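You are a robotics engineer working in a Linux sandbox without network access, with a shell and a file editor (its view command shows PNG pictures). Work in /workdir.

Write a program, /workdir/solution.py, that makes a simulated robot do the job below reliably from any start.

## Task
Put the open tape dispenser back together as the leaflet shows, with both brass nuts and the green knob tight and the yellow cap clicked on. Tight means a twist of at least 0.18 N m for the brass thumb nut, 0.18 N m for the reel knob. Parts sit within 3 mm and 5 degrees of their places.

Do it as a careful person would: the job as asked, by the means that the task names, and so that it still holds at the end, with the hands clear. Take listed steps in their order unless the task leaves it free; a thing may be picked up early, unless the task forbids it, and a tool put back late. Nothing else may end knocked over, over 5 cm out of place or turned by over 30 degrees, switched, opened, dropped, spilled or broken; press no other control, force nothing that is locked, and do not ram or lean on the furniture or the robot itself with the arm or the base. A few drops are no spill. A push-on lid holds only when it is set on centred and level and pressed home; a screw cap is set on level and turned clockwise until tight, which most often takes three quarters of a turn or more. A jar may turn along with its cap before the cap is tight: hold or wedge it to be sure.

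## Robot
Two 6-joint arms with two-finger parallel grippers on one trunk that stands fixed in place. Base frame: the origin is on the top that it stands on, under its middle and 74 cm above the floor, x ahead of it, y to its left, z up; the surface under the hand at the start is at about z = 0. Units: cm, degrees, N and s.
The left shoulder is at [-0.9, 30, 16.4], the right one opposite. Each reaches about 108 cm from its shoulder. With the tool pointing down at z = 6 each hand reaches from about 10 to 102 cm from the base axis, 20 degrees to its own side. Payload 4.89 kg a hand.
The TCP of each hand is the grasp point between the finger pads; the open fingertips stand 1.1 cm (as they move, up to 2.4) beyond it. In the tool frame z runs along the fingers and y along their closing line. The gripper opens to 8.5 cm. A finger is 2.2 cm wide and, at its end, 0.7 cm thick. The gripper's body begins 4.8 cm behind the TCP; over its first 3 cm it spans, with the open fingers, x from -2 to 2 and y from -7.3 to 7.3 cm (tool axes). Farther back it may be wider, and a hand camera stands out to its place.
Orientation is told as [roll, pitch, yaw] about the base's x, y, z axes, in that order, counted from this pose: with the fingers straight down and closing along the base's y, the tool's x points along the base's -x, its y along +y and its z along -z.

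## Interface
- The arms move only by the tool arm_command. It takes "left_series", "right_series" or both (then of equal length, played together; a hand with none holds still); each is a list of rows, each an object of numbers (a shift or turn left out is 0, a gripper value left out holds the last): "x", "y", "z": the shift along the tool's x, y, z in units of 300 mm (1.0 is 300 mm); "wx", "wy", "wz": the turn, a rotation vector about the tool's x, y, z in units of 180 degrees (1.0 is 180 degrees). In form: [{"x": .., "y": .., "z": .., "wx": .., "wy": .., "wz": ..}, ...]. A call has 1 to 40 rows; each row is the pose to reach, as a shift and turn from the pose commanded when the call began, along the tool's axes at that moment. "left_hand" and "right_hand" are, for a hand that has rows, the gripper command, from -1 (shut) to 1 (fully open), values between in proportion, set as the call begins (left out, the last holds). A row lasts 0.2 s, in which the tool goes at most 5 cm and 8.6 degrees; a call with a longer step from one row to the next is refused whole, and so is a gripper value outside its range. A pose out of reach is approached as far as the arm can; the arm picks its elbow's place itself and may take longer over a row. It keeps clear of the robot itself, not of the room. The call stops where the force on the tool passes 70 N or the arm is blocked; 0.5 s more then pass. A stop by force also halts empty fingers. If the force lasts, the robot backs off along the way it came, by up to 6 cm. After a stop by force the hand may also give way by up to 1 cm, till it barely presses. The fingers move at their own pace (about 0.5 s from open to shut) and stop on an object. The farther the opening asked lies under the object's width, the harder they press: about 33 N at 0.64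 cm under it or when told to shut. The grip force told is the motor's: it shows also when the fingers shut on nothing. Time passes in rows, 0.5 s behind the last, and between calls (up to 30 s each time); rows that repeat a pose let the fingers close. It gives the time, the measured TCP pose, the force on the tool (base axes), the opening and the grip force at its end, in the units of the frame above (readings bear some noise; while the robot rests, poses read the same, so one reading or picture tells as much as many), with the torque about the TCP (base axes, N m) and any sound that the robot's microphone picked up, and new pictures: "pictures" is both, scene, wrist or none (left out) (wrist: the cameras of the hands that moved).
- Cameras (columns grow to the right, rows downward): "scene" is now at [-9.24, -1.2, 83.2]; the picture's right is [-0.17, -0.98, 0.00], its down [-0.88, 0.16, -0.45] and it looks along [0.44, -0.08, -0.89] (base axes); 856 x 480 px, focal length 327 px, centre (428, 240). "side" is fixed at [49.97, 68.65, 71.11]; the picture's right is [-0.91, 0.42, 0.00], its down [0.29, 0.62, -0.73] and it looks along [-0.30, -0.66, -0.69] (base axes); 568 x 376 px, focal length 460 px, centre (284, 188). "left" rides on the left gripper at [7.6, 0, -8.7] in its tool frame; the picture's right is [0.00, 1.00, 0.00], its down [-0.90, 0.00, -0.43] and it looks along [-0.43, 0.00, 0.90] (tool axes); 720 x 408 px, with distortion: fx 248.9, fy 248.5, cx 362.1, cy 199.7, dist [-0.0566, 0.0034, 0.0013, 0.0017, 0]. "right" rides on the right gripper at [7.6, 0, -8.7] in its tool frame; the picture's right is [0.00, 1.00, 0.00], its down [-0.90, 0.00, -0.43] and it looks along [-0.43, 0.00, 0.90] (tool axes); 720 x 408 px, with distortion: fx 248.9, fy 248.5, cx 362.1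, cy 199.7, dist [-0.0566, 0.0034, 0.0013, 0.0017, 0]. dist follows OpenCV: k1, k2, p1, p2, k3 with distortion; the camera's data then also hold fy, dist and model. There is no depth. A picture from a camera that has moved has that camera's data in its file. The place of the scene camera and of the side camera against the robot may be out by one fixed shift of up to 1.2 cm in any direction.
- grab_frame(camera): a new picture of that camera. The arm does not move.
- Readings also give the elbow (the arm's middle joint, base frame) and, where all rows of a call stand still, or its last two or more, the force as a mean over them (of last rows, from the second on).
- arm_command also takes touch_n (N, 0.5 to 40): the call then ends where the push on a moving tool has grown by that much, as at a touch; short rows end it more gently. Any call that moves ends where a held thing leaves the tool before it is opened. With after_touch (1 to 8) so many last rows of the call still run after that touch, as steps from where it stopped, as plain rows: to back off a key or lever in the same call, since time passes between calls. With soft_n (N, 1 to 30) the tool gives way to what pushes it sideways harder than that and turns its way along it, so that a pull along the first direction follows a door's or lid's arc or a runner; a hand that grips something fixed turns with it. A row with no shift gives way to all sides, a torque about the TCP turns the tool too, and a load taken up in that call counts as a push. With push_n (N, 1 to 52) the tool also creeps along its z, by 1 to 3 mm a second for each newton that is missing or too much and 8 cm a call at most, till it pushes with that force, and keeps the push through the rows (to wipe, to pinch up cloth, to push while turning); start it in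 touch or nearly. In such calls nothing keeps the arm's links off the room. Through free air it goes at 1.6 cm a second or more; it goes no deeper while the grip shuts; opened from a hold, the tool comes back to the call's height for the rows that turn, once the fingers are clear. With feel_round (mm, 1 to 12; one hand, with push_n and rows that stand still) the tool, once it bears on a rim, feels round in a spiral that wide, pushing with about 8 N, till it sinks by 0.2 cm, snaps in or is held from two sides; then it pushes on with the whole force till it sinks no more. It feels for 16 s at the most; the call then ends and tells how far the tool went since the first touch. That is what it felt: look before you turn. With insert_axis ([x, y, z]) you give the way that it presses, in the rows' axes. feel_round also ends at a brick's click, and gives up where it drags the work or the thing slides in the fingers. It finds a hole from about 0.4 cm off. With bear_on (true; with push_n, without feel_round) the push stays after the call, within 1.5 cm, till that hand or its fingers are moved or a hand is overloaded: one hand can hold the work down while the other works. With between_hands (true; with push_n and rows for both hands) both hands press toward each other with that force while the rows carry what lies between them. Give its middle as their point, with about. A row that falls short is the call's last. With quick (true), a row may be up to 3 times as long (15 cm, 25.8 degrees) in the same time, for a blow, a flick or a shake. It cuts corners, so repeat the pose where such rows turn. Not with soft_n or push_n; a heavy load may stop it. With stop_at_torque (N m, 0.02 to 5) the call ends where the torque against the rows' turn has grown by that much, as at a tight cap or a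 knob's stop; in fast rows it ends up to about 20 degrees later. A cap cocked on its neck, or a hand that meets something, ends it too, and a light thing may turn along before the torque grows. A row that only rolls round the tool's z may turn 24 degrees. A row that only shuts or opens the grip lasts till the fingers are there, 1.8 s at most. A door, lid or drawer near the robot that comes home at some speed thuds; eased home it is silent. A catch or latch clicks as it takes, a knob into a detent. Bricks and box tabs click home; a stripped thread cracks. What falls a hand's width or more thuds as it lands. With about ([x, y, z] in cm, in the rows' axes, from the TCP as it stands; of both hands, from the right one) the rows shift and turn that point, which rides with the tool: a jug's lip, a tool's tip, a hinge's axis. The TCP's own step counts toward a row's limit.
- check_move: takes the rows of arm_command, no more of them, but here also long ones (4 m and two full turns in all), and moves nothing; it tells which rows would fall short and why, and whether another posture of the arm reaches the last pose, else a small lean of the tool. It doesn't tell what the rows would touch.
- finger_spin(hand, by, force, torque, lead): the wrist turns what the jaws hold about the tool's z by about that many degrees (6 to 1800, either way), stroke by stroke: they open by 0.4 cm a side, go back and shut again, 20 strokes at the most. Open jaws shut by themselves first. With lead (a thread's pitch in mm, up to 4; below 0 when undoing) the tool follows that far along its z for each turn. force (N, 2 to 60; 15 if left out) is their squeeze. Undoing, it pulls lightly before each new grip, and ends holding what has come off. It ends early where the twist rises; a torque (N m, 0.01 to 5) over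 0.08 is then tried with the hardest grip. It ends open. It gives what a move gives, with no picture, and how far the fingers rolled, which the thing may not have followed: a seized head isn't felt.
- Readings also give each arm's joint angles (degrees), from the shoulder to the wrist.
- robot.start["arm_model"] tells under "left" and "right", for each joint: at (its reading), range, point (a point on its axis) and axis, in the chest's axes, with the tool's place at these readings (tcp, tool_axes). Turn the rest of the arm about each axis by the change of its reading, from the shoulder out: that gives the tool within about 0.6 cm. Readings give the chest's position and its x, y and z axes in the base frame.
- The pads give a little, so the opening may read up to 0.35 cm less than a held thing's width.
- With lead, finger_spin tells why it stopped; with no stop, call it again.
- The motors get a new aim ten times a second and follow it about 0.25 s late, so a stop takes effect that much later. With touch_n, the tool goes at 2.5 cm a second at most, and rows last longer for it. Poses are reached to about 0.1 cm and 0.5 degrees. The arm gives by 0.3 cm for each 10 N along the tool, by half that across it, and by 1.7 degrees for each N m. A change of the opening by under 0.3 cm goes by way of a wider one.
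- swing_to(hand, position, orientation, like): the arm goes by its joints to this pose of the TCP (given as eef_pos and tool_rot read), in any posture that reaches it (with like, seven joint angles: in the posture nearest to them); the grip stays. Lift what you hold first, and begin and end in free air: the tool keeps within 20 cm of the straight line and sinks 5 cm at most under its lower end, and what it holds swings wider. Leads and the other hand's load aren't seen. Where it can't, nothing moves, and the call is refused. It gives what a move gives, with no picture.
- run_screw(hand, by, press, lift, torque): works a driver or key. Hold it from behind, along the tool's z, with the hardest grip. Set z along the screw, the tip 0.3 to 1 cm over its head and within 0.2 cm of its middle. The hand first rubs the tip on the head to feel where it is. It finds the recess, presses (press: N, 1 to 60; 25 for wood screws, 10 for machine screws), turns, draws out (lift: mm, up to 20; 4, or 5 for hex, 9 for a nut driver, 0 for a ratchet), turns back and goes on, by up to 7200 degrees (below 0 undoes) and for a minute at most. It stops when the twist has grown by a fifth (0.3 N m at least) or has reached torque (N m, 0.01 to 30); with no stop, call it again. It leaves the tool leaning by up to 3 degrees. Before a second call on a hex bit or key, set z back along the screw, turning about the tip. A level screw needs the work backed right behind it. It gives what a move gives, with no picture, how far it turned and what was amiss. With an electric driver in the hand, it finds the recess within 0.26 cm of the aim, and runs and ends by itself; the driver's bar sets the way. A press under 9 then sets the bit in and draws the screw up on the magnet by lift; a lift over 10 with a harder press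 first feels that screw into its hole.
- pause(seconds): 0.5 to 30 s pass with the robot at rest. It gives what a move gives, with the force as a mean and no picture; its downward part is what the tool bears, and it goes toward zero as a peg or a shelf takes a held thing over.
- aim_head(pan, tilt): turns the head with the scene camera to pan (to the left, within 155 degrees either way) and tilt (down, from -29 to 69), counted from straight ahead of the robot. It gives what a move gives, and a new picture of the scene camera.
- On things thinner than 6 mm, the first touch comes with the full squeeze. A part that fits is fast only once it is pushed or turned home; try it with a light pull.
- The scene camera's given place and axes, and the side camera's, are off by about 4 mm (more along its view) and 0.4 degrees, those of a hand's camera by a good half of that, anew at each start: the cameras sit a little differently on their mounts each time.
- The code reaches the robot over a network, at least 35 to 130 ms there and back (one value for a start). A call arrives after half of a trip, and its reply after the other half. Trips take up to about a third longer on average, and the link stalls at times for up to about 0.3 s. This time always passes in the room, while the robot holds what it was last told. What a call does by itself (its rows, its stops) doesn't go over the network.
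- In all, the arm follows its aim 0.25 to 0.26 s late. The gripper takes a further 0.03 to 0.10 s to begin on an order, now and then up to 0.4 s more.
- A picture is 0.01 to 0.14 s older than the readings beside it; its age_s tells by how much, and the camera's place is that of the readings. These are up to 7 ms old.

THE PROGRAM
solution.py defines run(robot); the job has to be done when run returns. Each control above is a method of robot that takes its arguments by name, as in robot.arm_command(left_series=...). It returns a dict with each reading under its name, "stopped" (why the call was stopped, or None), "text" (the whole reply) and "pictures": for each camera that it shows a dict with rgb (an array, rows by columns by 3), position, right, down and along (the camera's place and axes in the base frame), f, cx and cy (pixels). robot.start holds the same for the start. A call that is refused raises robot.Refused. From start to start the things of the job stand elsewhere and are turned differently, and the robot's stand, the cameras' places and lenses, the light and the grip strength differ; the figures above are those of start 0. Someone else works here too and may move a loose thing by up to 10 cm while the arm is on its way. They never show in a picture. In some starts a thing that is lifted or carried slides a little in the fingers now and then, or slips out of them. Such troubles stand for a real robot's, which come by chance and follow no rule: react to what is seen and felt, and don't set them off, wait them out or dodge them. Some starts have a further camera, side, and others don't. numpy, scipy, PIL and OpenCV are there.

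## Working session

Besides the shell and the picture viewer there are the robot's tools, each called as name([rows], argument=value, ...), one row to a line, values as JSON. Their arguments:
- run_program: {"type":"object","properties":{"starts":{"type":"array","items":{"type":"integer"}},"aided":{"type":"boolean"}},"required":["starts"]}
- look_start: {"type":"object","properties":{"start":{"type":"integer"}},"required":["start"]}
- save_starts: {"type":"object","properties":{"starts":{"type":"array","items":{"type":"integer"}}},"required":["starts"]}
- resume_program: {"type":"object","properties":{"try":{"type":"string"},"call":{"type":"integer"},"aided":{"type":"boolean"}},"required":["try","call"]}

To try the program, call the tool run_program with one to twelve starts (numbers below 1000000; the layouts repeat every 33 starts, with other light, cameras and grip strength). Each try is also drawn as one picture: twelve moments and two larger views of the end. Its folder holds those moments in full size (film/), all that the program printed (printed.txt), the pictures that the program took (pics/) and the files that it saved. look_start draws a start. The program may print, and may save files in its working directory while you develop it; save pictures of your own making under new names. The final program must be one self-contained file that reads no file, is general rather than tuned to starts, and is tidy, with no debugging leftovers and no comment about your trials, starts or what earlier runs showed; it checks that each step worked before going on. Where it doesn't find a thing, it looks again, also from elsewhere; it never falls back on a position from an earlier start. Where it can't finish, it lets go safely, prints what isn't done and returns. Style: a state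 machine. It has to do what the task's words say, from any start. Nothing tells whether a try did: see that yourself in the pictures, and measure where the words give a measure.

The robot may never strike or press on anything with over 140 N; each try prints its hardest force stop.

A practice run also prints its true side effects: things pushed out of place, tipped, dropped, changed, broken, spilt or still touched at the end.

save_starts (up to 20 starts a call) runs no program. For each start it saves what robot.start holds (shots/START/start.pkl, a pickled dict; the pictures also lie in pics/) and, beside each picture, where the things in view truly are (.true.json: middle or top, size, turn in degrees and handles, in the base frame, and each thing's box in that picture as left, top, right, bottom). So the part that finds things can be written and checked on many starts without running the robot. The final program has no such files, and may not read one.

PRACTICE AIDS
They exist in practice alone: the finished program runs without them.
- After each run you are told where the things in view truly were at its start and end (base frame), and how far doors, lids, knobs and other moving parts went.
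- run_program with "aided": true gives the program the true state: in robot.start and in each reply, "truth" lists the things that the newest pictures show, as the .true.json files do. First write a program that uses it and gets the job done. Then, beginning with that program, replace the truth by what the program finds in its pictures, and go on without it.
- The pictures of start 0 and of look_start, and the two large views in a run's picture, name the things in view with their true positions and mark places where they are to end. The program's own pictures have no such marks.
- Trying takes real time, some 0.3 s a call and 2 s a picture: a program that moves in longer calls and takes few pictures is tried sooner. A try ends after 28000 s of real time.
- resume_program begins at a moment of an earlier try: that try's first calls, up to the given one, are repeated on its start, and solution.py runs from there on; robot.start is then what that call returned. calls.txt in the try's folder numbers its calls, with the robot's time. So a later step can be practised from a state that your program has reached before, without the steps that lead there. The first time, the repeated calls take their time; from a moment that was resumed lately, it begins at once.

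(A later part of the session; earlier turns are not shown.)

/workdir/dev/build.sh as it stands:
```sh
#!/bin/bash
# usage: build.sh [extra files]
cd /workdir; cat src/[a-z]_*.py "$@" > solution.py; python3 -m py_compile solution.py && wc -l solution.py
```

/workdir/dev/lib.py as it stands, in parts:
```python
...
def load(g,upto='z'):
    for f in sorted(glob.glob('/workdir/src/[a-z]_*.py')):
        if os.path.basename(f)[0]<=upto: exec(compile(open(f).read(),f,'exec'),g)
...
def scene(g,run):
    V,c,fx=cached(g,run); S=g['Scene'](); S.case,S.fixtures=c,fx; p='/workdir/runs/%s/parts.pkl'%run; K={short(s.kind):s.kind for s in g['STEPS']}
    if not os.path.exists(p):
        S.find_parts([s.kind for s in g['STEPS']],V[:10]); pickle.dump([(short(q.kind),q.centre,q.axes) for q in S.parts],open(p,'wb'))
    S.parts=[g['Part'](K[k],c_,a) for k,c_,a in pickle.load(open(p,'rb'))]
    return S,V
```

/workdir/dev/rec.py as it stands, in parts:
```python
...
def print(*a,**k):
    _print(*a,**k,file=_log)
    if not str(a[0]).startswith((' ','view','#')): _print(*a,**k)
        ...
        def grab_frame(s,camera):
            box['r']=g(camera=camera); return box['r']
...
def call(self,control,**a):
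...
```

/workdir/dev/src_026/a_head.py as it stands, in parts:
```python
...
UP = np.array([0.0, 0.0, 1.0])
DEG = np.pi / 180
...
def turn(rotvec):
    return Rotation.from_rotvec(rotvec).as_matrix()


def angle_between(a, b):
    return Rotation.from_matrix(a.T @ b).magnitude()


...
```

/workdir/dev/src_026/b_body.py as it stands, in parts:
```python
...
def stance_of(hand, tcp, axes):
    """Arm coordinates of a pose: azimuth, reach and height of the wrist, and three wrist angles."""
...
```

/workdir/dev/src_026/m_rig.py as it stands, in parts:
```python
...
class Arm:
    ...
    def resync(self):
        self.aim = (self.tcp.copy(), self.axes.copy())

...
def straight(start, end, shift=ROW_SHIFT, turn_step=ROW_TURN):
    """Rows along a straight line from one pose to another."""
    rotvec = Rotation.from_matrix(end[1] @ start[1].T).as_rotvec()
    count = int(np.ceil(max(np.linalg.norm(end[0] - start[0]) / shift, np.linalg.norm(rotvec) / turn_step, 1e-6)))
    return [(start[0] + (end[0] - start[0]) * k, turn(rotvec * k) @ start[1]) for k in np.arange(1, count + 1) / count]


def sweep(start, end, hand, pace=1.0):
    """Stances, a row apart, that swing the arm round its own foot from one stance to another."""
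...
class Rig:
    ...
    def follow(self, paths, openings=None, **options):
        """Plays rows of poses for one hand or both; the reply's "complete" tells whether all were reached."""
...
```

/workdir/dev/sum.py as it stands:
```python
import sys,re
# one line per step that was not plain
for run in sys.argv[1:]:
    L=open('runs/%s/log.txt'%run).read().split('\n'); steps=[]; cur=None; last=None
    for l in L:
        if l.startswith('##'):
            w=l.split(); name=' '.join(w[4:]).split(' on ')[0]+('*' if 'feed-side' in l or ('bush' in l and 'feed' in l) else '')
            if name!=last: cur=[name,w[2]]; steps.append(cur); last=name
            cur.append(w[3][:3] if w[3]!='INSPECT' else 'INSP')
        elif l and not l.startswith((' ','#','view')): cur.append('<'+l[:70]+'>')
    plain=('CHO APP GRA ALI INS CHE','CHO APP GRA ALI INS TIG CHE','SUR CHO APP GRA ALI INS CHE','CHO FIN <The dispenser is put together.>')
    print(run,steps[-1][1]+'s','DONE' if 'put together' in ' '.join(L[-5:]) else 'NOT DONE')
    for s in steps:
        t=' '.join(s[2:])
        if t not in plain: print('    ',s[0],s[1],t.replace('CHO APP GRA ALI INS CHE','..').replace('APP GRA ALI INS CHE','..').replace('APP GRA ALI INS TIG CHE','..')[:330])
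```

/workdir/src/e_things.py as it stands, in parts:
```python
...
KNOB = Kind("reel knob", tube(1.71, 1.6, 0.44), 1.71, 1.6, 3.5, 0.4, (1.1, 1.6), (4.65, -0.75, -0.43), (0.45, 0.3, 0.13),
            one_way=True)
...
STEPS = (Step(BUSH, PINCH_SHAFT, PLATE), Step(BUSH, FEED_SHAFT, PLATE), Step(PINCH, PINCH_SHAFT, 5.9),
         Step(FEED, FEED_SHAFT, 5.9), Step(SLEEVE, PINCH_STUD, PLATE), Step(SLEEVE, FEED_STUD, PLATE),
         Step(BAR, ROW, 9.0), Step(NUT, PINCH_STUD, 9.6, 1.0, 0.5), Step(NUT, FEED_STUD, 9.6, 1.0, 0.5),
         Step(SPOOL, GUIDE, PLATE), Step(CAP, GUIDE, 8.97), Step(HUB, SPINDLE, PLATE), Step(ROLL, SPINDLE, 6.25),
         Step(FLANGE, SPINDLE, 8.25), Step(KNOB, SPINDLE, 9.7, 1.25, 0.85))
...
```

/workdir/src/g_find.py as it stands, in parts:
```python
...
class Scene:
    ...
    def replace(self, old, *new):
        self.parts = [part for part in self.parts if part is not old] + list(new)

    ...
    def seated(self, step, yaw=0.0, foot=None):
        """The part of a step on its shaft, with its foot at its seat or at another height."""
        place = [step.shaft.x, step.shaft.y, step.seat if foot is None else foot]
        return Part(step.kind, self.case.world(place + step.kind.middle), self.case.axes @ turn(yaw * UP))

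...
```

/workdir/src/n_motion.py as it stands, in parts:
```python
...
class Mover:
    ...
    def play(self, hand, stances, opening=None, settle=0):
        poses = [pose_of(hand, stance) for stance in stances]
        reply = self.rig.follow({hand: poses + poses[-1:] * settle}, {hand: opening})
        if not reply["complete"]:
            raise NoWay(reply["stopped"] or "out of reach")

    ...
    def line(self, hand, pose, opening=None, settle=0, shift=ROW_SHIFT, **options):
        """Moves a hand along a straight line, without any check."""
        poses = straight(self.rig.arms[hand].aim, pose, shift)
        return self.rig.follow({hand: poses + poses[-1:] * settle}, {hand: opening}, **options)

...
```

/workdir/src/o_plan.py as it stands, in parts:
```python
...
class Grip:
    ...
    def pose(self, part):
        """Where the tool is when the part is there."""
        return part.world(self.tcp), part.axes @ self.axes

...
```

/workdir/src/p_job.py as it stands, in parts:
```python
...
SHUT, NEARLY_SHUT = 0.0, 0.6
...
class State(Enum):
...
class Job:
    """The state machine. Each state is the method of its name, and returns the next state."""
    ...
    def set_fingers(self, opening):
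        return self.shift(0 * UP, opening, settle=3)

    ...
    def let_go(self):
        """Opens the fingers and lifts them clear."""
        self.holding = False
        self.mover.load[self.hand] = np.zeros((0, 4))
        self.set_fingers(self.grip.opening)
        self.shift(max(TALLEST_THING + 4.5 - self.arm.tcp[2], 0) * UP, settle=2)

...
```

```bash
cd /workdir && sed -n '345,436p' runs/027_start26/log.txt | cut -c1-200; python dev/sum.py 027_start17 027_start18 027_start19 027_start21 027_start30
```

```text
## 223 585 CHECK bridge bar on the row of shafts
view 73 left true [40.2, -5.0, 9.3] tilt 0 off(tool) [-26.97  -2.    -6.78]
# case [-0.08  0.    0.  ] 0.05 0.71
# check 1 8.9 9.0 0.68
## 224 585 CHOOSE thumb nut on the pinch-side stud
## 224 585 APPROACH thumb nut on the pinch-side stud
  590.7 l n15 {'left_hand': 0.31} -> [38.05 31.59  7.84] [0.1, -0.1, 3.3] F[0.5 0.4 0. ] T[ 0.   -0.01  0.02] w5.60 g0 
view 74 left true [38.2, 31.7, 1.6] tilt 0 off(tool) [-0.03  0.08 -0.05]
# approach True [38.18 31.7   1.55] [0.01 0.08 0.  ] 0.74
## 226 591 GRASP thumb nut on the pinch-side stud
  592.0 l n2 {'left_hand': -0.07} -> [38.26 31.66  5.31] [0.1, -0.1, 3.3] F[-0.1 -0.1  0.3] T[0.03 0.04 0.02] w3.97 g0 
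  593.4 l n2 {'touch_n': 5} -> [38.16 31.75  3.73] [0.1, -0.1, 3.3] F[ 1.2 -0.1  1.1] T[-0.04 -0.04  0.02] w3.97 g0 
  595.0 l n4 {'left_hand': -1.0} -> [38.15 31.76  3.74] [0.1, -0.1, 3.3] F[ 0.2 -0.8  0. ] T[0.   0.03 0.02] w2.60 g34 
view 75 left true [38.2, 31.8, 1.6] tilt 2 off(tool) [-0.03  0.1  -0.05]
# grip [ 0.01  0.   -0.  ] 0.1 0.61
## 230 595 ALIGN thumb nut on the pinch-side stud
  599.4 l n16 {} -> [ 40.4  -10.61  15.89] [0.2, -0.2, -11.7] F[ 0.7  0.  -0.5] T[-0.01 -0.01 -0.02] w2.60 g34 
view 76 left true [40.4, -10.6, 13.7] tilt 2 off(tool) [0.02 0.   0.  ]
# grip [-0.   -0.    0.06] 0.22 0.48
# case [ 0.01 -0.08  0.  ] 0.19 0.73
## 232 599 INSERT thumb nut on the pinch-side stud
  601.3 l n2 {'touch_n': 5} -> [ 40.5  -10.71  14.21] [0.2, -0.2, -11.7] F[-0.1 -0.3 -1.2] T[-0.01 -0.01  0.03] w2.60 g34 
# engage [ 0.02  0.03 11.96]
  602.5 l n2 {'touch_n': 6} -> [ 40.51 -10.72  13.67] [0.0, -0.2, -11.7] F[-1.7 -0.9  1.1] T[0.05 0.02 0.02] w2.57 g34 ["stopped in row 1 (left hand): the force on the tool changed by as much as was a
  608.5 l n2 {'push_n': 10, 'feel_round': 4} -> [ 40.49 -10.8   13.05] [0.7, -0.2, -11.8] F[-1.   1.1 -0.4] T[-0.05  0.    0.03] w2.57 g34 ['the left tool went since the first touch: [0.0, -0.1, -0.04
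# inserted 10.05 10.1
## 235 608 TIGHTEN thumb nut on the pinch-side stud
  669.2 finger_spin l n0 {'hand': 'left', 'by': 1080, 'force': 15, 'torque': 0.22, 'lead': 1.0} -> [ 40.45 -10.71  12.77] [0.1, 0.8, 168.3] F[-0.7  0.4 -0.5] T[-0.01 -0.01  0.02] w3.85 g0 ['fingers ro
  674.5 l n23 {'left_hand': -0.07} -> [ 40.45 -10.72  12.78] [1.1, 0.1, -11.8] F[0.1 0.5 1. ] T[ 0.01 -0.02 -0.01] w3.93 g0 
  735.2 finger_spin l n0 {'hand': 'left', 'by': 1080, 'force': 15, 'torque': 0.22, 'lead': 1.0} -> [ 40.47 -10.75  12.51] [0.0, 0.6, 167.8] F[ 0.4 -0.5  0.5] T[ 0.01 -0.02 -0.04] w3.81 g0 ['fingers ro
  740.5 l n23 {'left_hand': -0.07} -> [ 40.51 -10.76  12.73] [0.7, 0.2, -11.9] F[-0.1 -0.2 -0.2] T[-0.01  0.01 -0.01] w3.94 g0 
  752.0 finger_spin l n0 {'hand': 'left', 'by': 1080, 'force': 15, 'torque': 0.22, 'lead': 1.0} -> [ 40.52 -10.79  12.75] [0.6, 0.2, -25.6] F[-0.2  0.3 -0.4] T[ 0.   -0.02 -0.04] w3.84 g0 ['fingers ro
  753.2 l n3 {'left_hand': -0.07} -> [ 40.51 -10.79  12.82] [0.7, -0.1, -11.7] F[-0.2  0.7  0.9] T[0.   0.   0.03] w3.91 g0 
  754.8 l n4 {'left_hand': -1.0} -> [ 40.51 -10.79  12.82] [0.7, -0.1, -11.8] F[-0.4 -0.6  0.1] T[ 0.   -0.01 -0.01] w2.59 g34 
  755.6 l n1 {} -> [ 40.52 -10.8   12.82] [0.7, -0.1, -15.3] F[-0.1 -0.1  0.2] T[-0.01 -0.03  0.17] w2.59 g34 
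  756.6 l n1 {} -> [ 40.53 -10.8   12.82] [0.7, -0.1, -19.4] F[ 0.3  0.3 -0.6] T[0.01 0.   0.09] w2.57 g34 
  757.4 l n1 {} -> [ 40.53 -10.8   12.82] [0.6, -0.2, -23.6] F[-0.3  0.4  0.7] T[ 0.   -0.01  0.14] w2.53 g34 
  759.0 l n4 {'left_hand': -0.07} -> [ 40.54 -10.8   12.82] [0.6, -0.2, -23.6] F[ 0.6 -0.3  0.1] T[-0.01  0.02  0.01] w3.91 g0 
  760.0 l n2 {} -> [ 40.54 -10.8   12.81] [0.6, -0.2, -11.5] F[-0.9 -0.1 -0.3] T[-0.02  0.01 -0.02] w3.91 g0 
  761.6 l n4 {'left_hand': -1.0} -> [ 40.54 -10.8   12.82] [0.6, -0.2, -11.9] F[ 1.1 -0.2  0.3] T[ 0.08  0.01 -0.01] w2.61 g34 
  762.4 l n1 {} -> [ 40.54 -10.8   12.82] [0.6, -0.2, -15.2] F[-0.2 -0.4  0.7] T[ 0.   -0.02  0.18] w2.61 g34 
  763.3 l n1 {} -> [ 40.55 -10.81  12.82] [0.6, -0.2, -19.4] F[-0.1 -0.2 -1.1] T[-0.01 -0.01  0.16] w2.55 g33 
  764.1 l n1 {} -> [ 40.49 -10.79  12.82] [0.6, -0.3, -23.6] F[1.  0.6 0.9] T[-0.04  0.02  0.1 ] w2.51 g34 
  765.6 l n4 {'left_hand': -0.07} -> [ 40.49 -10.79  12.82] [0.6, -0.3, -23.7] F[0.  0.1 0.6] T[ 0.    0.01 -0.03] w3.90 g0 
  766.6 l n2 {} -> [ 40.5  -10.79  12.82] [0.6, -0.3, -11.9] F[-0.2 -0.8 -0.7] T[0.02 0.   0.02] w3.90 g0 
  768.2 l n4 {'left_hand': -1.0} -> [ 40.5  -10.79  12.83] [0.6, -0.3, -11.9] F[-0.3 -0.1  1.5] T[-0.01  0.05  0.  ] w2.62 g34 
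  769.0 l n1 {} -> [ 40.5  -10.79  12.83] [0.6, -0.3, -15.1] F[ 0.1 -0.5 -0.9] T[-0.02 -0.03  0.16] w2.62 g34 
  769.9 l n1 {} -> [ 40.51 -10.79  12.83] [0.6, -0.3, -19.4] F[1.  0.5 0.2] T[-0.03 -0.01  0.14] w2.56 g34 
  770.6 l n1 {} -> [ 40.5  -10.79  12.82] [0.8, -0.2, -23.7] F[ 0.2  0.  -0.3] T[ 0.04 -0.04  0.15] w2.52 g33 
  772.6 l n4 {'left_hand': -0.07} -> [ 40.5  -10.79  12.82] [0.8, -0.2, -23.7] F[-0.5 -0.1 -0.5] T[-0.01 -0.02  0.01] w3.89 g0 
  773.6 l n2 {} -> [ 40.5  -10.79  12.81] [0.9, -0.2, -11.7] F[ 0.9 -0.1  0.1] T[ 0.   -0.02 -0.02] w3.89 g0 
  775.2 l n4 {'left_hand': -1.0} -> [ 40.51 -10.8   12.82] [0.9, -0.2, -11.8] F[ 0.  -0.8  1.5] T[ 0.02 -0.04  0.02] w2.61 g34 
  776.0 l n1 {} -> [ 40.51 -10.8   12.82] [0.8, -0.2, -15.4] F[ 0.2 -0.9  0.9] T[-0.01  0.    0.2 ] w2.61 g34 
  776.8 l n1 {} -> [ 40.52 -10.8   12.82] [0.8, -0.3, -19.4] F[-0.5  0.5  1.2] T[-0.04  0.02  0.11] w2.55 g33 
  777.6 l n1 {} -> [ 40.53 -10.8   12.82] [0.6, 0.0, -23.7] F[-0.3 -1.  -0.1] T[0.   0.02 0.11] w2.55 g34 
  779.2 l n4 {'left_hand': -0.07} -> [ 40.53 -10.8   12.82] [0.6, 0.0, -23.7] F[ 0.1 -0.7  1.2] T[-0.02  0.   -0.02] w3.91 g0 
  780.2 l n2 {} -> [ 40.53 -10.79  12.81] [0.6, 0.0, -11.6] F[ 0.3  0.  -0.8] T[-0.01 -0.01 -0.01] w3.95 g0 
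  781.8 l n4 {'left_hand': -1.0} -> [ 40.53 -10.79  12.82] [0.6, 0.0, -11.7] F[ 0.7 -0.3 -0.4] T[ 0.06 -0.09  0.01] w2.59 g34 
  782.8 l n1 {} -> [ 40.54 -10.8   12.82] [0.6, 0.0, -15.2] F[ 0.3 -0.5 -0.5] T[-0.03 -0.02  0.21] w2.59 g33 
  783.6 l n1 {} -> [ 40.53 -10.8   12.82] [0.6, -0.2, -19.3] F[ 0.2 -0.5  0. ] T[-0.03 -0.04  0.15] w2.57 g34 
  784.4 l n1 {} -> [ 40.53 -10.8   12.82] [0.6, -0.1, -23.7] F[-0.6  0.5  0.4] T[-0.02  0.08  0.06] w2.57 g33 
  786.0 l n4 {'left_hand': -0.07} -> [ 40.53 -10.8   12.82] [0.6, -0.1, -23.7] F[0.5 0.1 0.5] T[-0.01  0.    0.03] w3.96 g0 
  787.0 l n2 {} -> [ 40.53 -10.79  12.81] [0.6, -0.1, -11.8] F[-0.1 -0.1 -0.2] T[-0.04  0.   -0.02] w3.96 g0 
  788.6 l n4 {'left_hand': -1.0} -> [ 40.53 -10.8   12.82] [0.6, -0.2, -11.8] F[ 0.7 -0.1  1. ] T[ 0.11 -0.03 -0.01] w2.60 g34 
  789.4 l n1 {} -> [ 40.54 -10.8   12.82] [0.6, -0.2, -15.2] F[-0.9 -0.1  0.8] T[-0.06  0.02  0.21] w2.60 g34 
  790.2 l n1 {} -> [ 40.54 -10.8   12.82] [0.5, -0.2, -19.2] F[-0.8 -0.7  0.3] T[-0.09  0.03  0.18] w2.55 g34 
  791.0 l n1 {} -> [ 40.55 -10.81  12.82] [0.5, -0.2, -23.6] F[-0.8 -0.3 -0.4] T[-0.03  0.01  0.1 ] w2.55 g34 
  792.6 l n4 {'left_hand': -0.07} -> [ 40.55 -10.8   12.82] [0.8, -0.1, -23.6] F[-0.9 -0.3  0.1] T[ 0.    0.02 -0.01] w3.96 g0 
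  793.6 l n2 {} -> [ 40.47 -10.8   12.86] [0.8, -0.1, -11.8] F[0.4 0.4 0.4] T[-0.02  0.02 -0.01] w3.96 g0 
# twists [0.   0.17 0.18 0.16 0.2  0.21 0.21]
  795.0 l n4 {'left_hand': -0.07} -> [ 40.47 -10.8   12.86] [0.8, -0.1, -11.9] F[-0.2  0.   0.4] T[ 0.01  0.01 -0.01] w3.96 g0 
  796.2 l n3 {} -> [ 40.48 -10.71  15.86] [0.8, -0.1, -11.9] F[-0.3 -0.2 -0.7] T[-0.02  0.01 -0.01] w3.96 g0 
## 279 796 CHECK thumb nut on the pinch-side stud
view 77 left true [32.5, 11.0, 1.6] tilt 0 off(tool) [  1.29 -21.42  -0.35]
# case [ 0.06 -0.05  0.  ] 0.37 0.74
# check 1 9.5 9.6 0.54
## 280 796 APPROACH thumb nut on the pinch-side stud
No way in approach: no free way
## 280 796 CHOOSE thumb nut on the pinch-side stud
## 280 796 INSPECT thumb nut on the pinch-side stud
  808.1 l n20 {'left_hand': -0.86} -> [29.01  4.89  9.62] [0.2, 25.1, -119.8] F[ 0.1 -0.1  0.1] T[ 0.02  0.02 -0.02] w0.54 g0 
view 78 left true [32.5, 11.0, 1.6] tilt 0 off(tool) [ 0.05 -0.01 -0.03]
  813.1 l n19 {'left_hand': -0.86} -> [33.73 10.2  12.26] [-0.1, -10.0, -30.1] F[-0.1  0.2  0.5] T[-0.01 -0.01 -0.02] w0.54 g0 
view 79 left true [32.5, 11.0, 1.6] tilt 0 off(tool) [-0.    0.03 -0.05]
  818.2 l n19 {'left_hand': -0.86} -> [35.87 16.98  9.61] [0.1, 25.1, 59.9] F[-1.1 -0.3 -0.4] T[-0.01 -0.03 -0.01] w0.54 g0 
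view 80 left true [32.5, 11.0, 1.6] tilt 0 off(tool) [-0.01  0.01 -0.06]
  827.1 l n38 {'left_hand': -0.86} -> [31.04 11.17 12.21] [-0.2, -10.2, 170.0] F[-0.3  0.   0.8] T[0.   0.   0.01] w0.54 g0 
view 81 left true [32.5, 11.0, 1.6] tilt 0 off(tool) [-0.01 -0.03 -0.05]
# inspect 4 [32.47 11.    1.55] 0.0 0.8
## 288 827 APPROACH thumb nut on the pinch-side stud
  836.0 l n27 {'left_hand': 0.31} -> [32.36 11.1   7.92] [0.0, 0.0, -26.9] F[-0.7 -0.3  0.1] T[0.02 0.01 0.01] w5.60 g0 
view 82 left true [32.5, 11.0, 1.6] tilt 0 off(tool) [-0.02  0.01 -0.05]
027_start17 1719s DONE
     bush* 166 CHO APP INSP APP GRA SET APP GRA ALI <The bush left the fingers.> SUR CHO INSP APP GRA SET ..
     sleeve 445 CHO INSP APP SUR CHO INSP APP SUR CHO INSP APP GRA SET ..
     sleeve* 725 CHO INSP APP GRA SET ..
     thumb nut 836 CHO .. APP GRA TIG CHE
     reel knob 1474 CHO .. APP GRA TIG CHE
027_start18 1128s DONE
     bush* 153 CHO APP GRA SET ..
     feed roller 227 CHO APP GRA INSP APP GRA SET ..
     sleeve* 331 CHO INSP APP GRA SET ..
027_start19 1444s DONE
     bush* 150 CHO APP INSP SUR ..
     thumb nut 446 CHO .. APP GRA TIG CHE APP GRA TIG CHE
     thumb nut* 759 CHO .. APP GRA TIG CHE APP GRA TIG CHE
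     cap 1096 CHO APP GRA SET ..
027_start21 1130s DONE
     feed roller 217 CHO APP GRA SET ..
     sleeve* 311 CHO INSP APP GRA SET ..
     reel hub 823 CHO APP INSP ..
027_start30 1277s DONE
     bush* 159 CHO INSP APP GRA SET ..
     feed roller 277 CHO APP GRA SET ..
     thumb nut* 605 CHO APP <No way in approach: out of reach> CHO ..
     reel knob 971 CHO APP GRA INSP SUR CHO INSP ..
```

```bash
cd /workdir && grep -h "finger_spin" runs/027_start*/log.txt | grep stopped | sed 's/.*\[.fingers/fingers/' | cut -c1-260; cat dev/tight.py; cat dev/rec.py | head -70
```

```text
fingers rolled: 11.0', 'strokes: 2', 'stopped: the twist at the wrist rose to the torque asked for']
fingers rolled: 543.0', 'strokes: 9', 'stopped: the twist at the wrist rose to the torque asked for']
fingers rolled: 22.0', 'strokes: 2', 'stopped: the twist at the wrist rose to the torque asked for']
fingers rolled: 1.0', 'strokes: 2', 'stopped: the twist at the wrist rose to the torque asked for']
fingers rolled: 11.0', 'strokes: 2', 'stopped: the twist at the wrist rose to the torque asked for']
fingers rolled: 148.0', 'strokes: 4', 'stopped: the twist at the wrist rose to the torque asked for']
fingers rolled: 35.0', 'strokes: 2', 'stopped: the twist at the wrist rose to the torque asked for']
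fingers rolled: 2.0', 'strokes: 2', 'stopped: the twist at the wrist rose to the torque asked for']
fingers rolled: 37.0', 'strokes: 2', 'stopped: the twist at the wrist rose to the torque asked for']
fingers rolled: 1.0', 'strokes: 2', 'stopped: the twist at the wrist rose to the torque asked for']
fingers rolled: 22.0', 'strokes: 2', 'stopped: the twist at the wrist rose to the torque asked for']
fingers rolled: 31.0', 'strokes: 2', 'stopped: the twist at the wrist rose to the torque asked for']
fingers rolled: 1.0', 'strokes: 2', 'stopped: the twist at the wrist rose to the torque asked for']
fingers rolled: 16.0', 'strokes: 2', 'stopped: the twist at the wrist rose to the torque asked for']
fingers rolled: 1.0', 'strokes: 2', 'stopped: the twist at the wrist rose to the torque asked for']
fingers rolled: 21.0', 'strokes: 2', 'stopped: the twist at the wrist rose to the torque asked for']
fingers rolled: 31.0', 'strokes: 2', 'stopped: the twist at the wrist rose to the torque asked for']
fingers rolled: 86.0', 'strokes: 3', 'stopped: the twist at the wrist rose to the torque asked for']
fingers rolled: 11.0', 'strokes: 2', 'stopped: the twist at the wrist rose to the torque asked for']
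fingers rolled: 21.0', 'strokes: 2', 'stopped: the twist at the wrist rose to the torque asked for']
fingers rolled: 123.0', 'strokes: 4', 'stopped: the twist at the wrist rose to the torque asked for']
fingers rolled: 85.0', 'strokes: 3', 'stopped: the twist at the wrist rose to the torque asked for']
import sys,re,pickle,numpy as np
for run in sys.argv[1:]:
    L=open('runs/%s/log.txt'%run).read().split('\n'); out=[]
    for i,l in enumerate(L):
        if l.startswith('##') and 'TIGHTEN' in l and 'INSERT' in [x for x in L[:i] if x.startswith('##')][-1]:
            a=int([x for x in L[:i] if x.startswith('view')][-1].split()[1]); nxt=[j for j in range(i,len(L)) if L[j].startswith('view')]
            if not nxt: continue
            w='knob' if 'knob' in l else 'nut'; y=[]
            for n in (a,a+1):
                d=pickle.load(open('runs/%s/v%03d.pkl'%(run,n),'rb')); tcp=d['arms'][d['hand']][0]
                if not d['truth']: break
                t=min([t for t in d['truth'] if w in t['name']],key=lambda t:np.linalg.norm(t['centre']-tcp)); c=[t for t in d['truth'] if 'case' in t['name']][0]; y.append(t['yaw']-c['yaw'])
            rolled=re.findall(r'rolled: (\d+)',' '.join(L[i:nxt[0]]))
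            out.append('%s %s %s'%(w,round((y[0]-y[1])%360) if len(y)==2 else '',','.join(rolled)))
    print(run,' | '.join(out))
# ---- development recorder
import pickle, time, json
np.set_printoptions(suppress=True,precision=2,linewidth=200)
_log=open('log.txt','w',buffering=1); _print=print
def print(*a,**k):
    _print(*a,**k,file=_log)
    if not str(a[0]).startswith((' ','view','#')): _print(*a,**k)
_look=Rig.look; _n=[0]; T0=time.time(); _J=[None]
def _note(self,*a):
    _J[0]=self
    a=[round(float(x),2) if isinstance(x,(float,np.floating)) else x for x in a]
    if isinstance(a[0],State):
        print('##',_c[0],round(getattr(self.rig,'t',0)),a[0].name,self.steps and self.step)
        try:
            sc=self.scene; K=lambda p:p and ([s.kind for s in STEPS].index(p.kind),p.centre,p.axes,p.score)
            pickle.dump(dict(state=a[0].name,left=len(self.steps),mounts={h:x.mount for h,x in self.rig.arms.items()},case=sc.case and (sc.case.origin,sc.case.axes),fx=sc and [(b.origin,b.axes,b.shape.blocks) for b in sc.fixtures],parts=sc and [K(p) for p in sc.parts],part=K(self.part),grip=self.grip and (self.grip.hand,self.grip.tcp,self.grip.axes,self.grip.opening),holding=self.holding,straight=self.straight,yaw=self.yaw,view=_n[0]),open('s%04d.pkl'%_c[0],'wb'))
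        except Exception as e: print('# nostate',e)
    else: print('#',*a)
Job.note=_note
def look(self,hand):
    box={}
    g=self.robot.grab_frame
    class P:
        def grab_frame(s,camera):
            box['r']=g(camera=camera); return box['r']
    rob=self.robot; self.robot=P()
    try: v=_look(self,hand)
    finally: self.robot=rob
    _c[0]+=1
    r=box['r']; p=dict(r['pictures'][hand]); p['rgb']=cv2.imencode('.png',p['rgb'])[1]
    pickle.dump(dict(hand=hand,pic=p,truth=r.get('truth'),mount=self.arms[hand].mount.copy(),arms={h:(a.tcp,a.axes,a.opening,a.aim) for h,a in self.arms.items()},t=getattr(self,'t',0)),open('v%03d.pkl'%_n[0],'wb'))
    J=_J[0]; tr=''
    if J and J.part is not None and J.steps and r.get('truth'):
        c=J.held().centre if J.holding else J.part.centre; w=J.part.kind.name.split()[-1 if J.part.kind not in (PINCH,FEED) else 0]
        T=sorted([t for t in r['truth'] if w in t['name'].split()],key=lambda t:np.linalg.norm(t['centre']-c))
        if T: tr='true %s tilt %s off(tool) %s'%(T[0]['centre'],T[0]['tilt'],(T[0]['centre']-c)@self.arms[hand].axes)
    print('view',_n[0],hand,tr); v.n=_n[0]; _n[0]+=1
    return v
Rig.look=look
_call=Rig.call; _c=[0]
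def call(self,control,**a):
    rob=self.robot; box={}
    class P:
        def __getattr__(s,n):
            def f(**k):
                box['r']=getattr(rob,n)(**k); return box['r']
            return f
    self.robot=P()
    try: return _call(self,control,**a)
    finally:
        self.robot=rob; _c[0]+=1
        if 'r' in box:
            r=box['r']; self.t=r['time']
            hs=[h for h in HANDS if h+'_series' in a] or [a.get('hand','left')]
            opt={k:(round(v,2) if isinstance(v,float) else v) for k,v in a.items() if not k.endswith('_series')}
            extra=[l for l in r['text'].split('\n') if not l.startswith(('time','left_','right_','chest','head','truth')) and 'allow a turn' not in l]
            for h in hs:
                A=self.arms[h]
                print('  %.1f %s%s n%d %s -> %s %s F%s T%s w%.2f g%.0f %s'%(r["time"],"" if control=="arm_command" else control+" ",h[0],len(a.get(h+'_series',[])),opt,A.tcp,r[h+'_tool_rot'],A.force,A.torque,A.opening,A.grip_force,extra or ''))
Rig.call=call
```

```bash
cd /workdir && grep -A26 "def tighten" dev/src_026/p_job.py; for r in runs/024_* runs/026_*; do echo $r $(grep -h "finger_spin" $r/log.txt | sed "s/.*'torque': \([0-9.]*\).*rolled: \([0-9]*\).*strokes: \([0-9]*\)\(.*\)/\2:\3\4/" | sed "s/stopped: the twist at the wrist rose to the torque asked for/TQ/; s/[]',]//g" | tr '\n' '|'); done | cut -c1-330
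```

```text
    def tighten(self):
        step, arm = self.step, self.arm
        self.holding = False
        for _ in range(5):
            reply = self.rig.call("finger_spin", hand=self.hand, by=1800, force=15, torque=SPIN_TORQUE, lead=step.pitch_mm)
            arm.resync()
            if "stopped:" in reply["text"]:
                break
        if "shut on nothing" not in reply["text"]:
            self.probe()  #DEV
            self.set_fingers(SHUT)
            twist = straight(arm.aim, (arm.aim[0], arm.aim[1] @ turn(30 * DEG * UP)), turn_step=3 * DEG)
            self.tight = "torque grew" in self.rig.follow({self.hand: twist}, stop_at_torque=TIGHT)["text"]
        self.let_go()
        return State.CHECK

    def press(self):
        axes = self.grip.pose(self.scene.seated(self.step, self.yaw))[1]
        top = self.scene.seated(self.step).origin + (CAP.height + fingertip(SHUT)) * UP
        self.mover.travel(self.hand, (top + 2.5 * UP, axes), SHUT, [(top, axes)])
        self.reach(top + 1.2 * UP)
        self.shift(-1.7 * UP, touch_n=15, shift=0.2)
        self.rig.cap_clicked |= self.arm.tcp[2] < top[2] + 0.1
        self.let_go()
        return State.CHECK

    def check(self):
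runs/024_start0
runs/024_start10 1070:7|1080:7|21:2 TQ|1080:7|1080:7|11:2 TQ|1030:7|900:6|234:4 TQ|
runs/024_start2 1030:7|900:6|234:4 TQ|1070:7|1080:7|21:2 TQ|1020:7|900:6|240:4 TQ|
runs/026_start0 1020:7|1080:7|86:3 TQ|1020:7|1080:7|86:3 TQ|1020:7|900:6|234:4 TQ|
runs/026_start11 1080:7|1080:7|21:2 TQ|1030:7|1080:7|183:4 TQ|1020:7|900:6|233:4 TQ|
runs/026_start17
runs/026_start18
runs/026_start19 1070:7|1080:7|11:2 TQ|1090:7|1080:7|17:2 TQ|
runs/026_start21 1070:7|1080:7|31:2 TQ|1080:7|1080:7|1080:7|720:5 stopped: the grip shut on nothing|1050:7|1080:7|1080:7|1080:7|1080:7|1050:7|1080:7|1080:7|1080:7|1080:7|1050:7|1080:7|1080:7|1080:7|1080:7|
runs/026_start26
runs/026_start3 1070:7|1080:7|11:2 TQ|1030:7|1080:7|447:7 TQ|1080:7|900:6|184:4 TQ|
runs/026_start30
runs/026_start5 1070:7|1080:7|12:2 TQ|1020:7|1080:7|202:5 TQ|452:8|39:2 TQ|1020:7|900:6|234:4 TQ|
runs/026_start7 1030:7|1080:7|498:9 TQ|1030:7|1080:7|421:8|29:2 TQ|1020:7|900:6|234:4 TQ|
runs/026_start9 1030:7|1080:7|421:9 TQ|1070:7|1080:7|37:2 TQ|1090:7|890:6|184:4 TQ|
```

```bash
cd /workdir && awk '/TIGHTEN/{c++} c>=1 && c<=2' runs/027_start17/log.txt | grep -v "^  .* n1 {}\|n4 {'left_hand'\|n4 {'right_hand'\|n2 {} " | cut -c1-260 | head -50
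```

```text
## 357 860 TIGHTEN thumb nut on the pinch-side stud
  920.3 finger_spin l n0 {'hand': 'left', 'by': 1080, 'force': 15, 'torque': 0.22, 'lead': 1.0} -> [37.41  8.65 12.79] [0.2, 1.0, 175.6] F[-0.2 -0.9  0. ] T[-0.02  0.    0.  ] w3.82 g0 ['fingers rolled: 1080.0', 'strokes: 7']
  925.8 l n24 {'left_hand': -0.07} -> [37.47  8.61 12.65] [0.4, -0.2, -3.7] F[ 0.1 -1.  -0.2] T[-0.02  0.05  0.01] w3.99 g0 
  987.0 finger_spin l n0 {'hand': 'left', 'by': 1080, 'force': 15, 'torque': 0.22, 'lead': 1.0} -> [37.4   8.6  12.32] [0.3, 0.7, 176.3] F[ 0.7 -0.6  0.5] T[-0.03 -0.03 -0.02] w3.82 g0 ['fingers rolled: 1080.0', 'strokes: 7']
  992.2 l n23 {'left_hand': -0.07} -> [37.43  8.64 12.7 ] [0.3, -0.1, -3.5] F[-0.3  0.3 -0.1] T[0.03 0.01 0.02] w3.95 g0 
  1003.9 finger_spin l n0 {'hand': 'left', 'by': 1080, 'force': 15, 'torque': 0.22, 'lead': 1.0} -> [37.42  8.56 12.71] [0.2, -0.1, -27.3] F[ 1.   1.  -0.3] T[-0.02  0.    0.02] w3.83 g0 ['fingers rolled: 11.0', 'strokes: 2', 'stopped: the twist at the wrist r
# twists [0.   0.19 0.16 0.13 0.17 0.16 0.2 ]
  1051.2 l n3 {} -> [37.45  8.53 16.06] [0.5, -0.6, -3.7] F[-0.2  0.  -0.1] T[-0.01  0.03 -0.03] w3.99 g0 
## 401 1051 CHECK thumb nut on the pinch-side stud
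view 124 left true [37.4, 8.6, 10.3] tilt 0 off(tool) [  6.34 -15.13  -9.75]
# case [-0.   -0.18  0.  ] 0.9 0.79
# check 1 9.5 9.6 0.68
## 402 1051 APPROACH thumb nut on the pinch-side stud
  1054.4 l n6 {'left_hand': 0.31} -> [37.44  8.51 15.69] [0.2, 0.1, -34.0] F[0.1 0.3 0.2] T[ 0.02 -0.01 -0.04] w5.63 g0 
view 125 left true [37.4, 8.6, 10.3] tilt 0 off(tool) [ 0.05  0.11 -0.05]
# approach True [37.33  8.54 10.25] [-0.05  0.06  0.  ] 0.63
## 404 1054 GRASP thumb nut on the pinch-side stud
  1055.7 l n2 {'left_hand': -0.07} -> [37.32  8.51 13.92] [0.2, 0.1, -34.0] F[-0.2  0.1  0. ] T[-0.01  0.   -0.03] w4.02 g0 
  1057.1 l n2 {'touch_n': 5} -> [37.36  8.53 12.36] [0.2, 0.1, -34.0] F[-0.2 -0.1 -0.3] T[ 0.01 -0.02 -0.05] w4.02 g0 
view 126 left true [37.4, 8.5, 10.3] tilt 0 off(tool) [-0.08  0.   -0.05]
# grip [ 0.02 -0.02  0.  ] 0.2 0.6
## 408 1059 TIGHTEN thumb nut on the pinch-side stud
  1125.0 finger_spin l n0 {'hand': 'left', 'by': 1080, 'force': 15, 'torque': 0.22, 'lead': 1.0} -> [37.37  8.3  12.09] [0.0, -0.5, -66.2] F[-0.1 -0.9 -0.6] T[ 0.03 -0.03 -0.01] w3.94 g0 ['fingers rolled: 543.0', 'strokes: 9', 'stopped: the twist at the wrist 
  1126.6 l n5 {'left_hand': -0.07} -> [37.33  8.32 12.74] [0.0, 0.1, -33.9] F[-0.2  0.2 -1.1] T[-0.01  0.02 -0.02] w3.94 g0 
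# twists [0.   0.29 0.24]
  1142.8 l n3 {} -> [37.42  8.28 15.82] [-0.2, 0.0, -34.2] F[-0.3 -0.1 -0.4] T[-0.01  0.01  0.01] w3.99 g0 
## 424 1143 CHECK thumb nut on the pinch-side stud
view 127 left true [37.3, 8.4, 10.3] tilt 0 off(tool) [-0.05 -0.14 -0.05]
# case [-0.07 -0.01  0.  ] 0.73 0.83
# check 1 9.5 9.6 0.58
## 425 1143 CHOOSE thumb nut on the feed-side stud
## 425 1143 APPROACH thumb nut on the feed-side stud
  1146.9 l n14 {'left_hand': 0.31} -> [33.87 43.25  7.83] [0.1, 0.1, 40.3] F[-0.4 -0.1 -0.6] T[ 0.01 -0.02 -0.01] w5.61 g0 
view 128 left true [34.0, 43.4, 1.6] tilt 0 off(tool) [-0.   -0.01 -0.05]
# approach True [33.92 43.38  1.55] [-0.07 -0.02  0.  ] 0.68
## 427 1147 GRASP thumb nut on the feed-side stud
  1148.2 l n2 {'left_hand': -0.07} -> [33.94 43.49  5.17] [0.0, 0.1, 40.2] F[-0.1  0.   0. ] T[0.   0.02 0.02] w4.01 g0 
  1149.6 l n2 {'touch_n': 5} -> [33.93 43.48  3.73] [0.0, 0.1, 40.2] F[-0.2 -0.3 -0.7] T[-0.03 -0.02  0.03] w4.01 g0 
  1150.6 l n2 {'touch_n': 5} -> [33.92 43.37  3.74] [0.1, 0.1, 40.3] F[-0.3  0.1 -0.2] T[0.   0.02 0.02] w4.01 g0 
view 129 left true [34.0, 43.4, 1.6] tilt 1 off(tool) [-0.07 -0.04 -0.05]
# grip [-0.02  0.01 -0.  ] 0.0 0.65
## 432 1152 ALIGN thumb nut on the feed-side stud
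  1155.7 l n12 {} -> [38.   19.31 15.91] [-0.1, 0.2, 10.3] F[-0.3  0.  -0.6] T[ 0.02 -0.01  0.04] w2.60 g20 
view 130 left true [38.1, 19.3, 13.7] tilt 1 off(tool) [-0.08 -0.03  0.02]
# grip [-0.   -0.01 -0.02] 0.14 0.59
# case [-0.    0.03  0.  ] 0.22 0.62
## 434 1156 INSERT thumb nut on the feed-side stud
  1157.7 l n2 {'touch_n': 5} -> [38.2  19.53 14.17] [-0.1, 0.2, 10.3] F[ 0.3 -0.5 -0.8] T[ 0.04 -0.03  0.  ] w2.60 g21 
  1158.7 l n2 {'touch_n': 5} -> [38.15 19.61 14.16] [-0.1, 0.2, 10.3] F[-0.2 -0.5 -0.8] T[0.   0.03 0.01] w2.60 g21 
  1159.7 l n2 {'touch_n': 5} -> [38.15 19.61 14.16] [-0.1, 0.2, 10.3] F[ 0.3 -0.3 -2.1] T[-0.03 -0.01  0.  ] w2.60 g21 
```

```bash
cd /workdir && for s in 17 18 19 21 26 30; do echo $s $(grep -h "n4 {'[a-z]*_hand': -1.0}" runs/027_start$s/log.txt | sed 's/.* g\([0-9]*\).*/\1/' | tr '\n' ' '); done; cat src/m_rig.py; python - <<'EOF'
import pickle
d=pickle.load(open('/workdir/runs/027_start17/v124.pkl','rb'))
print([t for t in d['truth'] if 'nut' in t['name']])
EOF
```

```text
17 21 21 21 21 21 21 21 22 20 21 21 21 21 21 21 20 21 21 21 21 21 21 21 21 20 20 21 21 21 20 21 21 21 21 21 20 20 21 21 20 20 21
18 40 40 40 40 40 40 40 40 40 40 40 40 40 39 40 40 40 39 39 40 40
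19 30 30 29 30 29 30 30 30 30 30 30 29 30 30 30 30 30 29 30 30 30 30 30 30 30 30 30 30 30 30 30 30 30 30 30 29 30 30 30 30 30 30 30 30 30 30 30 30 30 30 30 30
21 36 36 35 35 36 36 36 36 36 36 36 36 36 36 36 36 36 36 36 36 35 35
26 34 34 34 34 34 33 34 34 34 34 34 34 34 34 34 34 35 34 34 34 34 34 34
30 40 40 39 40 40 40 40 40 39 40 40 40 40 39 39 40 40 40 39 31 40 40
# ---------------------------------------------------------------- driving the arms

ROW_SHIFT, ROW_TURN, ROWS_PER_CALL = 4.7, 8.2 * DEG, 40


class Dropped(Exception):
    """A held part has left the fingers."""


class Arm:
    """What is known of one arm: its measured pose, the pose last commanded, and its camera's correction."""

    def __init__(self, hand, reply):
        self.hand, self.mount = hand, np.zeros(6)
        self.read(reply)
        self.resync()

    def read(self, reply):
        self.tcp = np.array(reply[self.hand + "_eef_pos"], float)
        self.axes = Rotation.from_euler("xyz", reply[self.hand + "_tool_rot"], degrees=True).as_matrix() @ POINTING_DOWN
        self.force = np.array(reply[self.hand + "_force"], float)
        self.torque = np.array(reply[self.hand + "_ft_torque"], float)
        self.opening = reply[self.hand + "_gripper_width"]
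        self.grip_force = reply[self.hand + "_grip_force"]

    def resync(self):
        self.aim = (self.tcp.copy(), self.axes.copy())

    @property
    def stance(self):
        return stance_of(self.hand, *self.aim)

    def rows(self, poses):
        tcp, axes = self.aim
        return [dict(zip(("x", "y", "z", "wx", "wy", "wz"),
                         map(float, [*(p - tcp) @ axes / 30, *Rotation.from_matrix(axes.T @ r).as_rotvec() / np.pi])))
                for p, r in poses]


def straight(start, end, shift=ROW_SHIFT, turn_step=ROW_TURN):
    """Rows along a straight line from one pose to another."""
    rotvec = Rotation.from_matrix(end[1] @ start[1].T).as_rotvec()
    count = int(np.ceil(max(np.linalg.norm(end[0] - start[0]) / shift, np.linalg.norm(rotvec) / turn_step, 1e-6)))
    return [(start[0] + (end[0] - start[0]) * k, turn(rotvec * k) @ start[1]) for k in np.arange(1, count + 1) / count]


def sweep(start, end, hand, pace=1.0):
    """Stances, a row apart, that swing the arm round its own foot from one stance to another."""
    shares = np.linspace(0, 1, 13)
    poses = [pose_of(hand, start + (end - start) * k) for k in shares]
    effort = np.cumsum([0] + [max(np.linalg.norm(b[0] - a[0]) / ROW_SHIFT, angle_between(a[1], b[1]) / ROW_TURN, 1e-6)
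                              for a, b in zip(poses, poses[1:])]) / pace
    marks = np.linspace(0, effort[-1], int(np.ceil(effort[-1])) + 1)[1:]
    return [start + (end - start) * k for k in np.interp(marks, effort, shares)]


class Rig:
    """The robot's controls, with the bookkeeping of poses."""

    def __init__(self, robot):
        self.robot = robot
        self.arms = {hand: Arm(hand, robot.start) for hand in HANDS}
        self.cap_clicked = False

    def call(self, control, **arguments):
        reply = getattr(self.robot, control)(**arguments)
        for arm in self.arms.values():
            arm.read(reply)
        for sound in re.findall(r"\b(snap|pop)\b", reply["text"]):
            self.cap_clicked = sound == "snap"
        if "left the tool" in reply["text"]:
            for arm in self.arms.values():
                arm.resync()
            raise Dropped
        return reply

    def follow(self, paths, openings=None, **options):
        """Plays rows of poses for one hand or both; the reply's "complete" tells whether all were reached."""
        length = max(map(len, paths.values()))
        paths = {hand: path + path[-1:] * (length - len(path)) for hand, path in paths.items()}
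        grips = {hand + "_hand": float(np.clip(2 * opening / FULL_OPENING - 1, -1, 1))
                 for hand, opening in (openings or {}).items() if opening is not None}
        for first in range(0, length, ROWS_PER_CALL):
            chunk = {hand: path[first:first + ROWS_PER_CALL] for hand, path in paths.items()}
            series = {hand + "_series": self.arms[hand].rows(path) for hand, path in chunk.items()}
            reply = self.call("arm_command", **series, **grips, **options)
            reply["complete"] = not reply["stopped"] and "out of reach" not in reply["text"]
            for hand, path in chunk.items():
                arm = self.arms[hand]
                arm.aim = path[-1]
                if not reply["complete"] or "push_n" in options or np.linalg.norm(arm.tcp - arm.aim[0]) > 0.6:
                    arm.resync()
            if not reply["complete"]:
                break
        return reply

    def balls(self, hand):
        return arm_balls(hand, self.arms[hand].stance)

    def look(self, hand):
        picture = self.robot.grab_frame(camera=hand)["pictures"][hand]
        in_the_way = np.vstack([HEAD_POLE + [0, 0, 0, 1.5], *self.balls(hand)[:2], *self.balls(other(hand))])
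        return View(hand, picture, self.arms[hand].mount, self.arms[hand].opening, in_the_way)
[{'name': 'brass thumb nut', 'centre': [37.4, 8.6, 10.3], 'size': [2.6, 2.6, 1.5], 'yaw': -133.0, 'tilt': 0, 'foot_top_z': [9.6, 11.1]}, {'name': 'brass thumb nut', 'centre': [34.0, 43.4, 1.6], 'size': [2.6, 2.6, 1.5], 'yaw': 44.0, 'tilt': 0, 'foot_top_z': [0.8, 2.3]}]
```

```bash
cd /workdir && cat > dev/t15.py <<'EOF'
# ---- calibration of twist against angle
def _yaw(self):
    r=self.rig.robot.grab_frame(camera=self.hand); w='knob' if self.step.kind is KNOB else 'nut'
    t=min([t for t in r['truth'] if w in t['name']],key=lambda t:np.linalg.norm(t['centre']-self.arm.tcp)); c=[t for t in r['truth'] if 'case' in t['name']][0]
    return t['yaw']-c['yaw'],t['foot_top_z'][0]
_ins=Job.insert
def insert(self):
    self.y0=_yaw(self)[0]
    return _ins(self)
Job.insert=insert
def tighten(self):
    step, arm = self.step, self.arm
    self.holding, axes = False, arm.aim[1]
    height = self.grip.pose(self.scene.seated(step, 0, step.seat + 0.2))[0][2]
    def spin(by,tq):
        reply = self.rig.call("finger_spin", hand=self.hand, by=by, force=15, torque=tq, lead=step.pitch_mm)
        arm.resync()
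        back = stance_of(self.hand, np.array([*arm.tcp[:2], height]), axes)
        self.mover.play(self.hand, sweep(arm.stance, back, self.hand), self.grip.opening, settle=1)
        return reply["text"]
    def ang():
        y,z=_yaw(self); return round((self.y0-y+180)%360-180)
    for _ in range(3):
        if "stopped:" in spin(1080,0.07): break
    out=['%s g? seat %s z %s'%(step.kind.name,ang(),_yaw(self)[1])]
    for tq in (0.1,0.14,0.18,0.22,0.26,0.3,0.35):
        if len(self.steps)==2:
            t=spin(90,tq); out.append('%s:%s%s'%(tq,ang(),'' if 'torque asked' in t else '!'+t.split('strokes')[1].replace('\n',' ')[:70]))
        else:
            start=arm.aim; self.set_fingers(SHUT)
            r=self.rig.follow({self.hand:straight(start,(start[0],start[1]@turn(20*DEG*UP)),turn_step=0.5*DEG+1e-6)},stop_at_torque=tq)
            T=arm.torque[2]; d=angle_between(arm.axes,start[1])/DEG
            self.set_fingers(self.grip.opening); self.mover.line(self.hand,start)
            out.append('%s:%s(%.0f,%.2f)%s'%(tq,ang(),d,T,'' if 'torque grew' in r['text'] else '!'))
    print(' '.join(out))
    self.let_go(); self.scene.replace(self.part); self.steps.pop(0); self.visits.clear()
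    return State.CHOOSE
Job.tighten=tighten
def run(robot):
    j=Job(robot); j.steps=[s for s in STEPS if s.pitch_mm]; j.run()
EOF
dev/build.sh dev/rec.py dev/t15.py; cat src/f_plan.py | head -80
```

```text
1764 solution.py


# ---------------------------------------------------------------- the bench from above

CELL = 0.25
GRID = np.stack(np.meshgrid(np.arange(-6, 68, CELL), np.arange(-70, 76, CELL), indexing="ij"), -1)


def peaks(image, apart, count):
    """The cells of the highest local maxima of a plan."""
    rows, columns = np.nonzero(image == ndimage.maximum_filter(image, 2 * int(apart / CELL) + 1))
    best = np.argsort(-image[rows, columns])[:count]
    return list(zip(rows[best], columns[best]))


def mean_over(image, points, weights=1.0):
    """For each cell of a plan, the weighted mean of the plan at these offsets from it."""
    half = int(np.abs(points[:, :2]).max() / CELL) + 4
    kernel = np.zeros((2 * half + 1, 2 * half + 1), np.float32)
    np.add.at(kernel, tuple(np.rint(points[:, :2].T / CELL).astype(int) + half), weights / len(points))
    kernel = cv2.GaussianBlur(kernel, (0, 0), 0.5 + half / 70)
    return cv2.filter2D(image.astype(np.float32), -1, kernel, borderType=cv2.BORDER_CONSTANT)


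class Plan:
    """The views laid over one another at a height: what lies at that height is sharp, and glare is outvoted."""

    def __init__(self, views, height):
        points = np.dstack([GRID, np.broadcast_to(height, GRID.shape[:2])])
        layers = np.full((len(views), *GRID.shape[:2], 3), 999, np.float32)
        grain = np.zeros(GRID.shape, np.float32)
        for layer, view in zip(layers, views):
            offsets = points - view.place
            steep = np.hypot(offsets[..., 0], offsets[..., 1]) < -1.4 * offsets[..., 2]
            pixels = view.project(points[steep])
            layer[steep] = np.where(view.sees(pixels)[:, None], view.sample(pixels), 999)
            grain += edge_directions(layer) * (ndimage.maximum_filter(layer[..., 0], 3) < 999)[..., None]
        self.count = (layers[..., 0] < 999).sum(0)
        self.grain = grain / (self.count[..., None] + 0.5).astype(np.float32)
        middle = np.stack([np.maximum(self.count - 1, 0) // 2, self.count // 2])[..., None]
        self.colour = np.take_along_axis(np.sort(layers, axis=0), middle, 0).mean(0) * (self.count > 0)[..., None]

    def match(self, shape, level, yaws=(0.0,)):
        """For each cell, how well a shape's edges near its own height `level` fit there at best, and at which yaw."""
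        flat = (np.abs(shape.points[:, 2] - level) < 0.35) & (np.abs(shape.tangents[:, 2]) < 0.1)
        scores = []
        for yaw in yaws:
            points, tangents = (each[flat] @ turn(yaw * UP).T for each in (shape.points, shape.tangents))
            normals = doubled_angle(tangents[:, :2] * [1, -1])
            scores.append(sum(mean_over(self.grain[..., k], points, normals[:, k]) for k in range(2)))
        return np.max(scores, axis=0), np.take(yaws, np.argmax(scores, axis=0))
```

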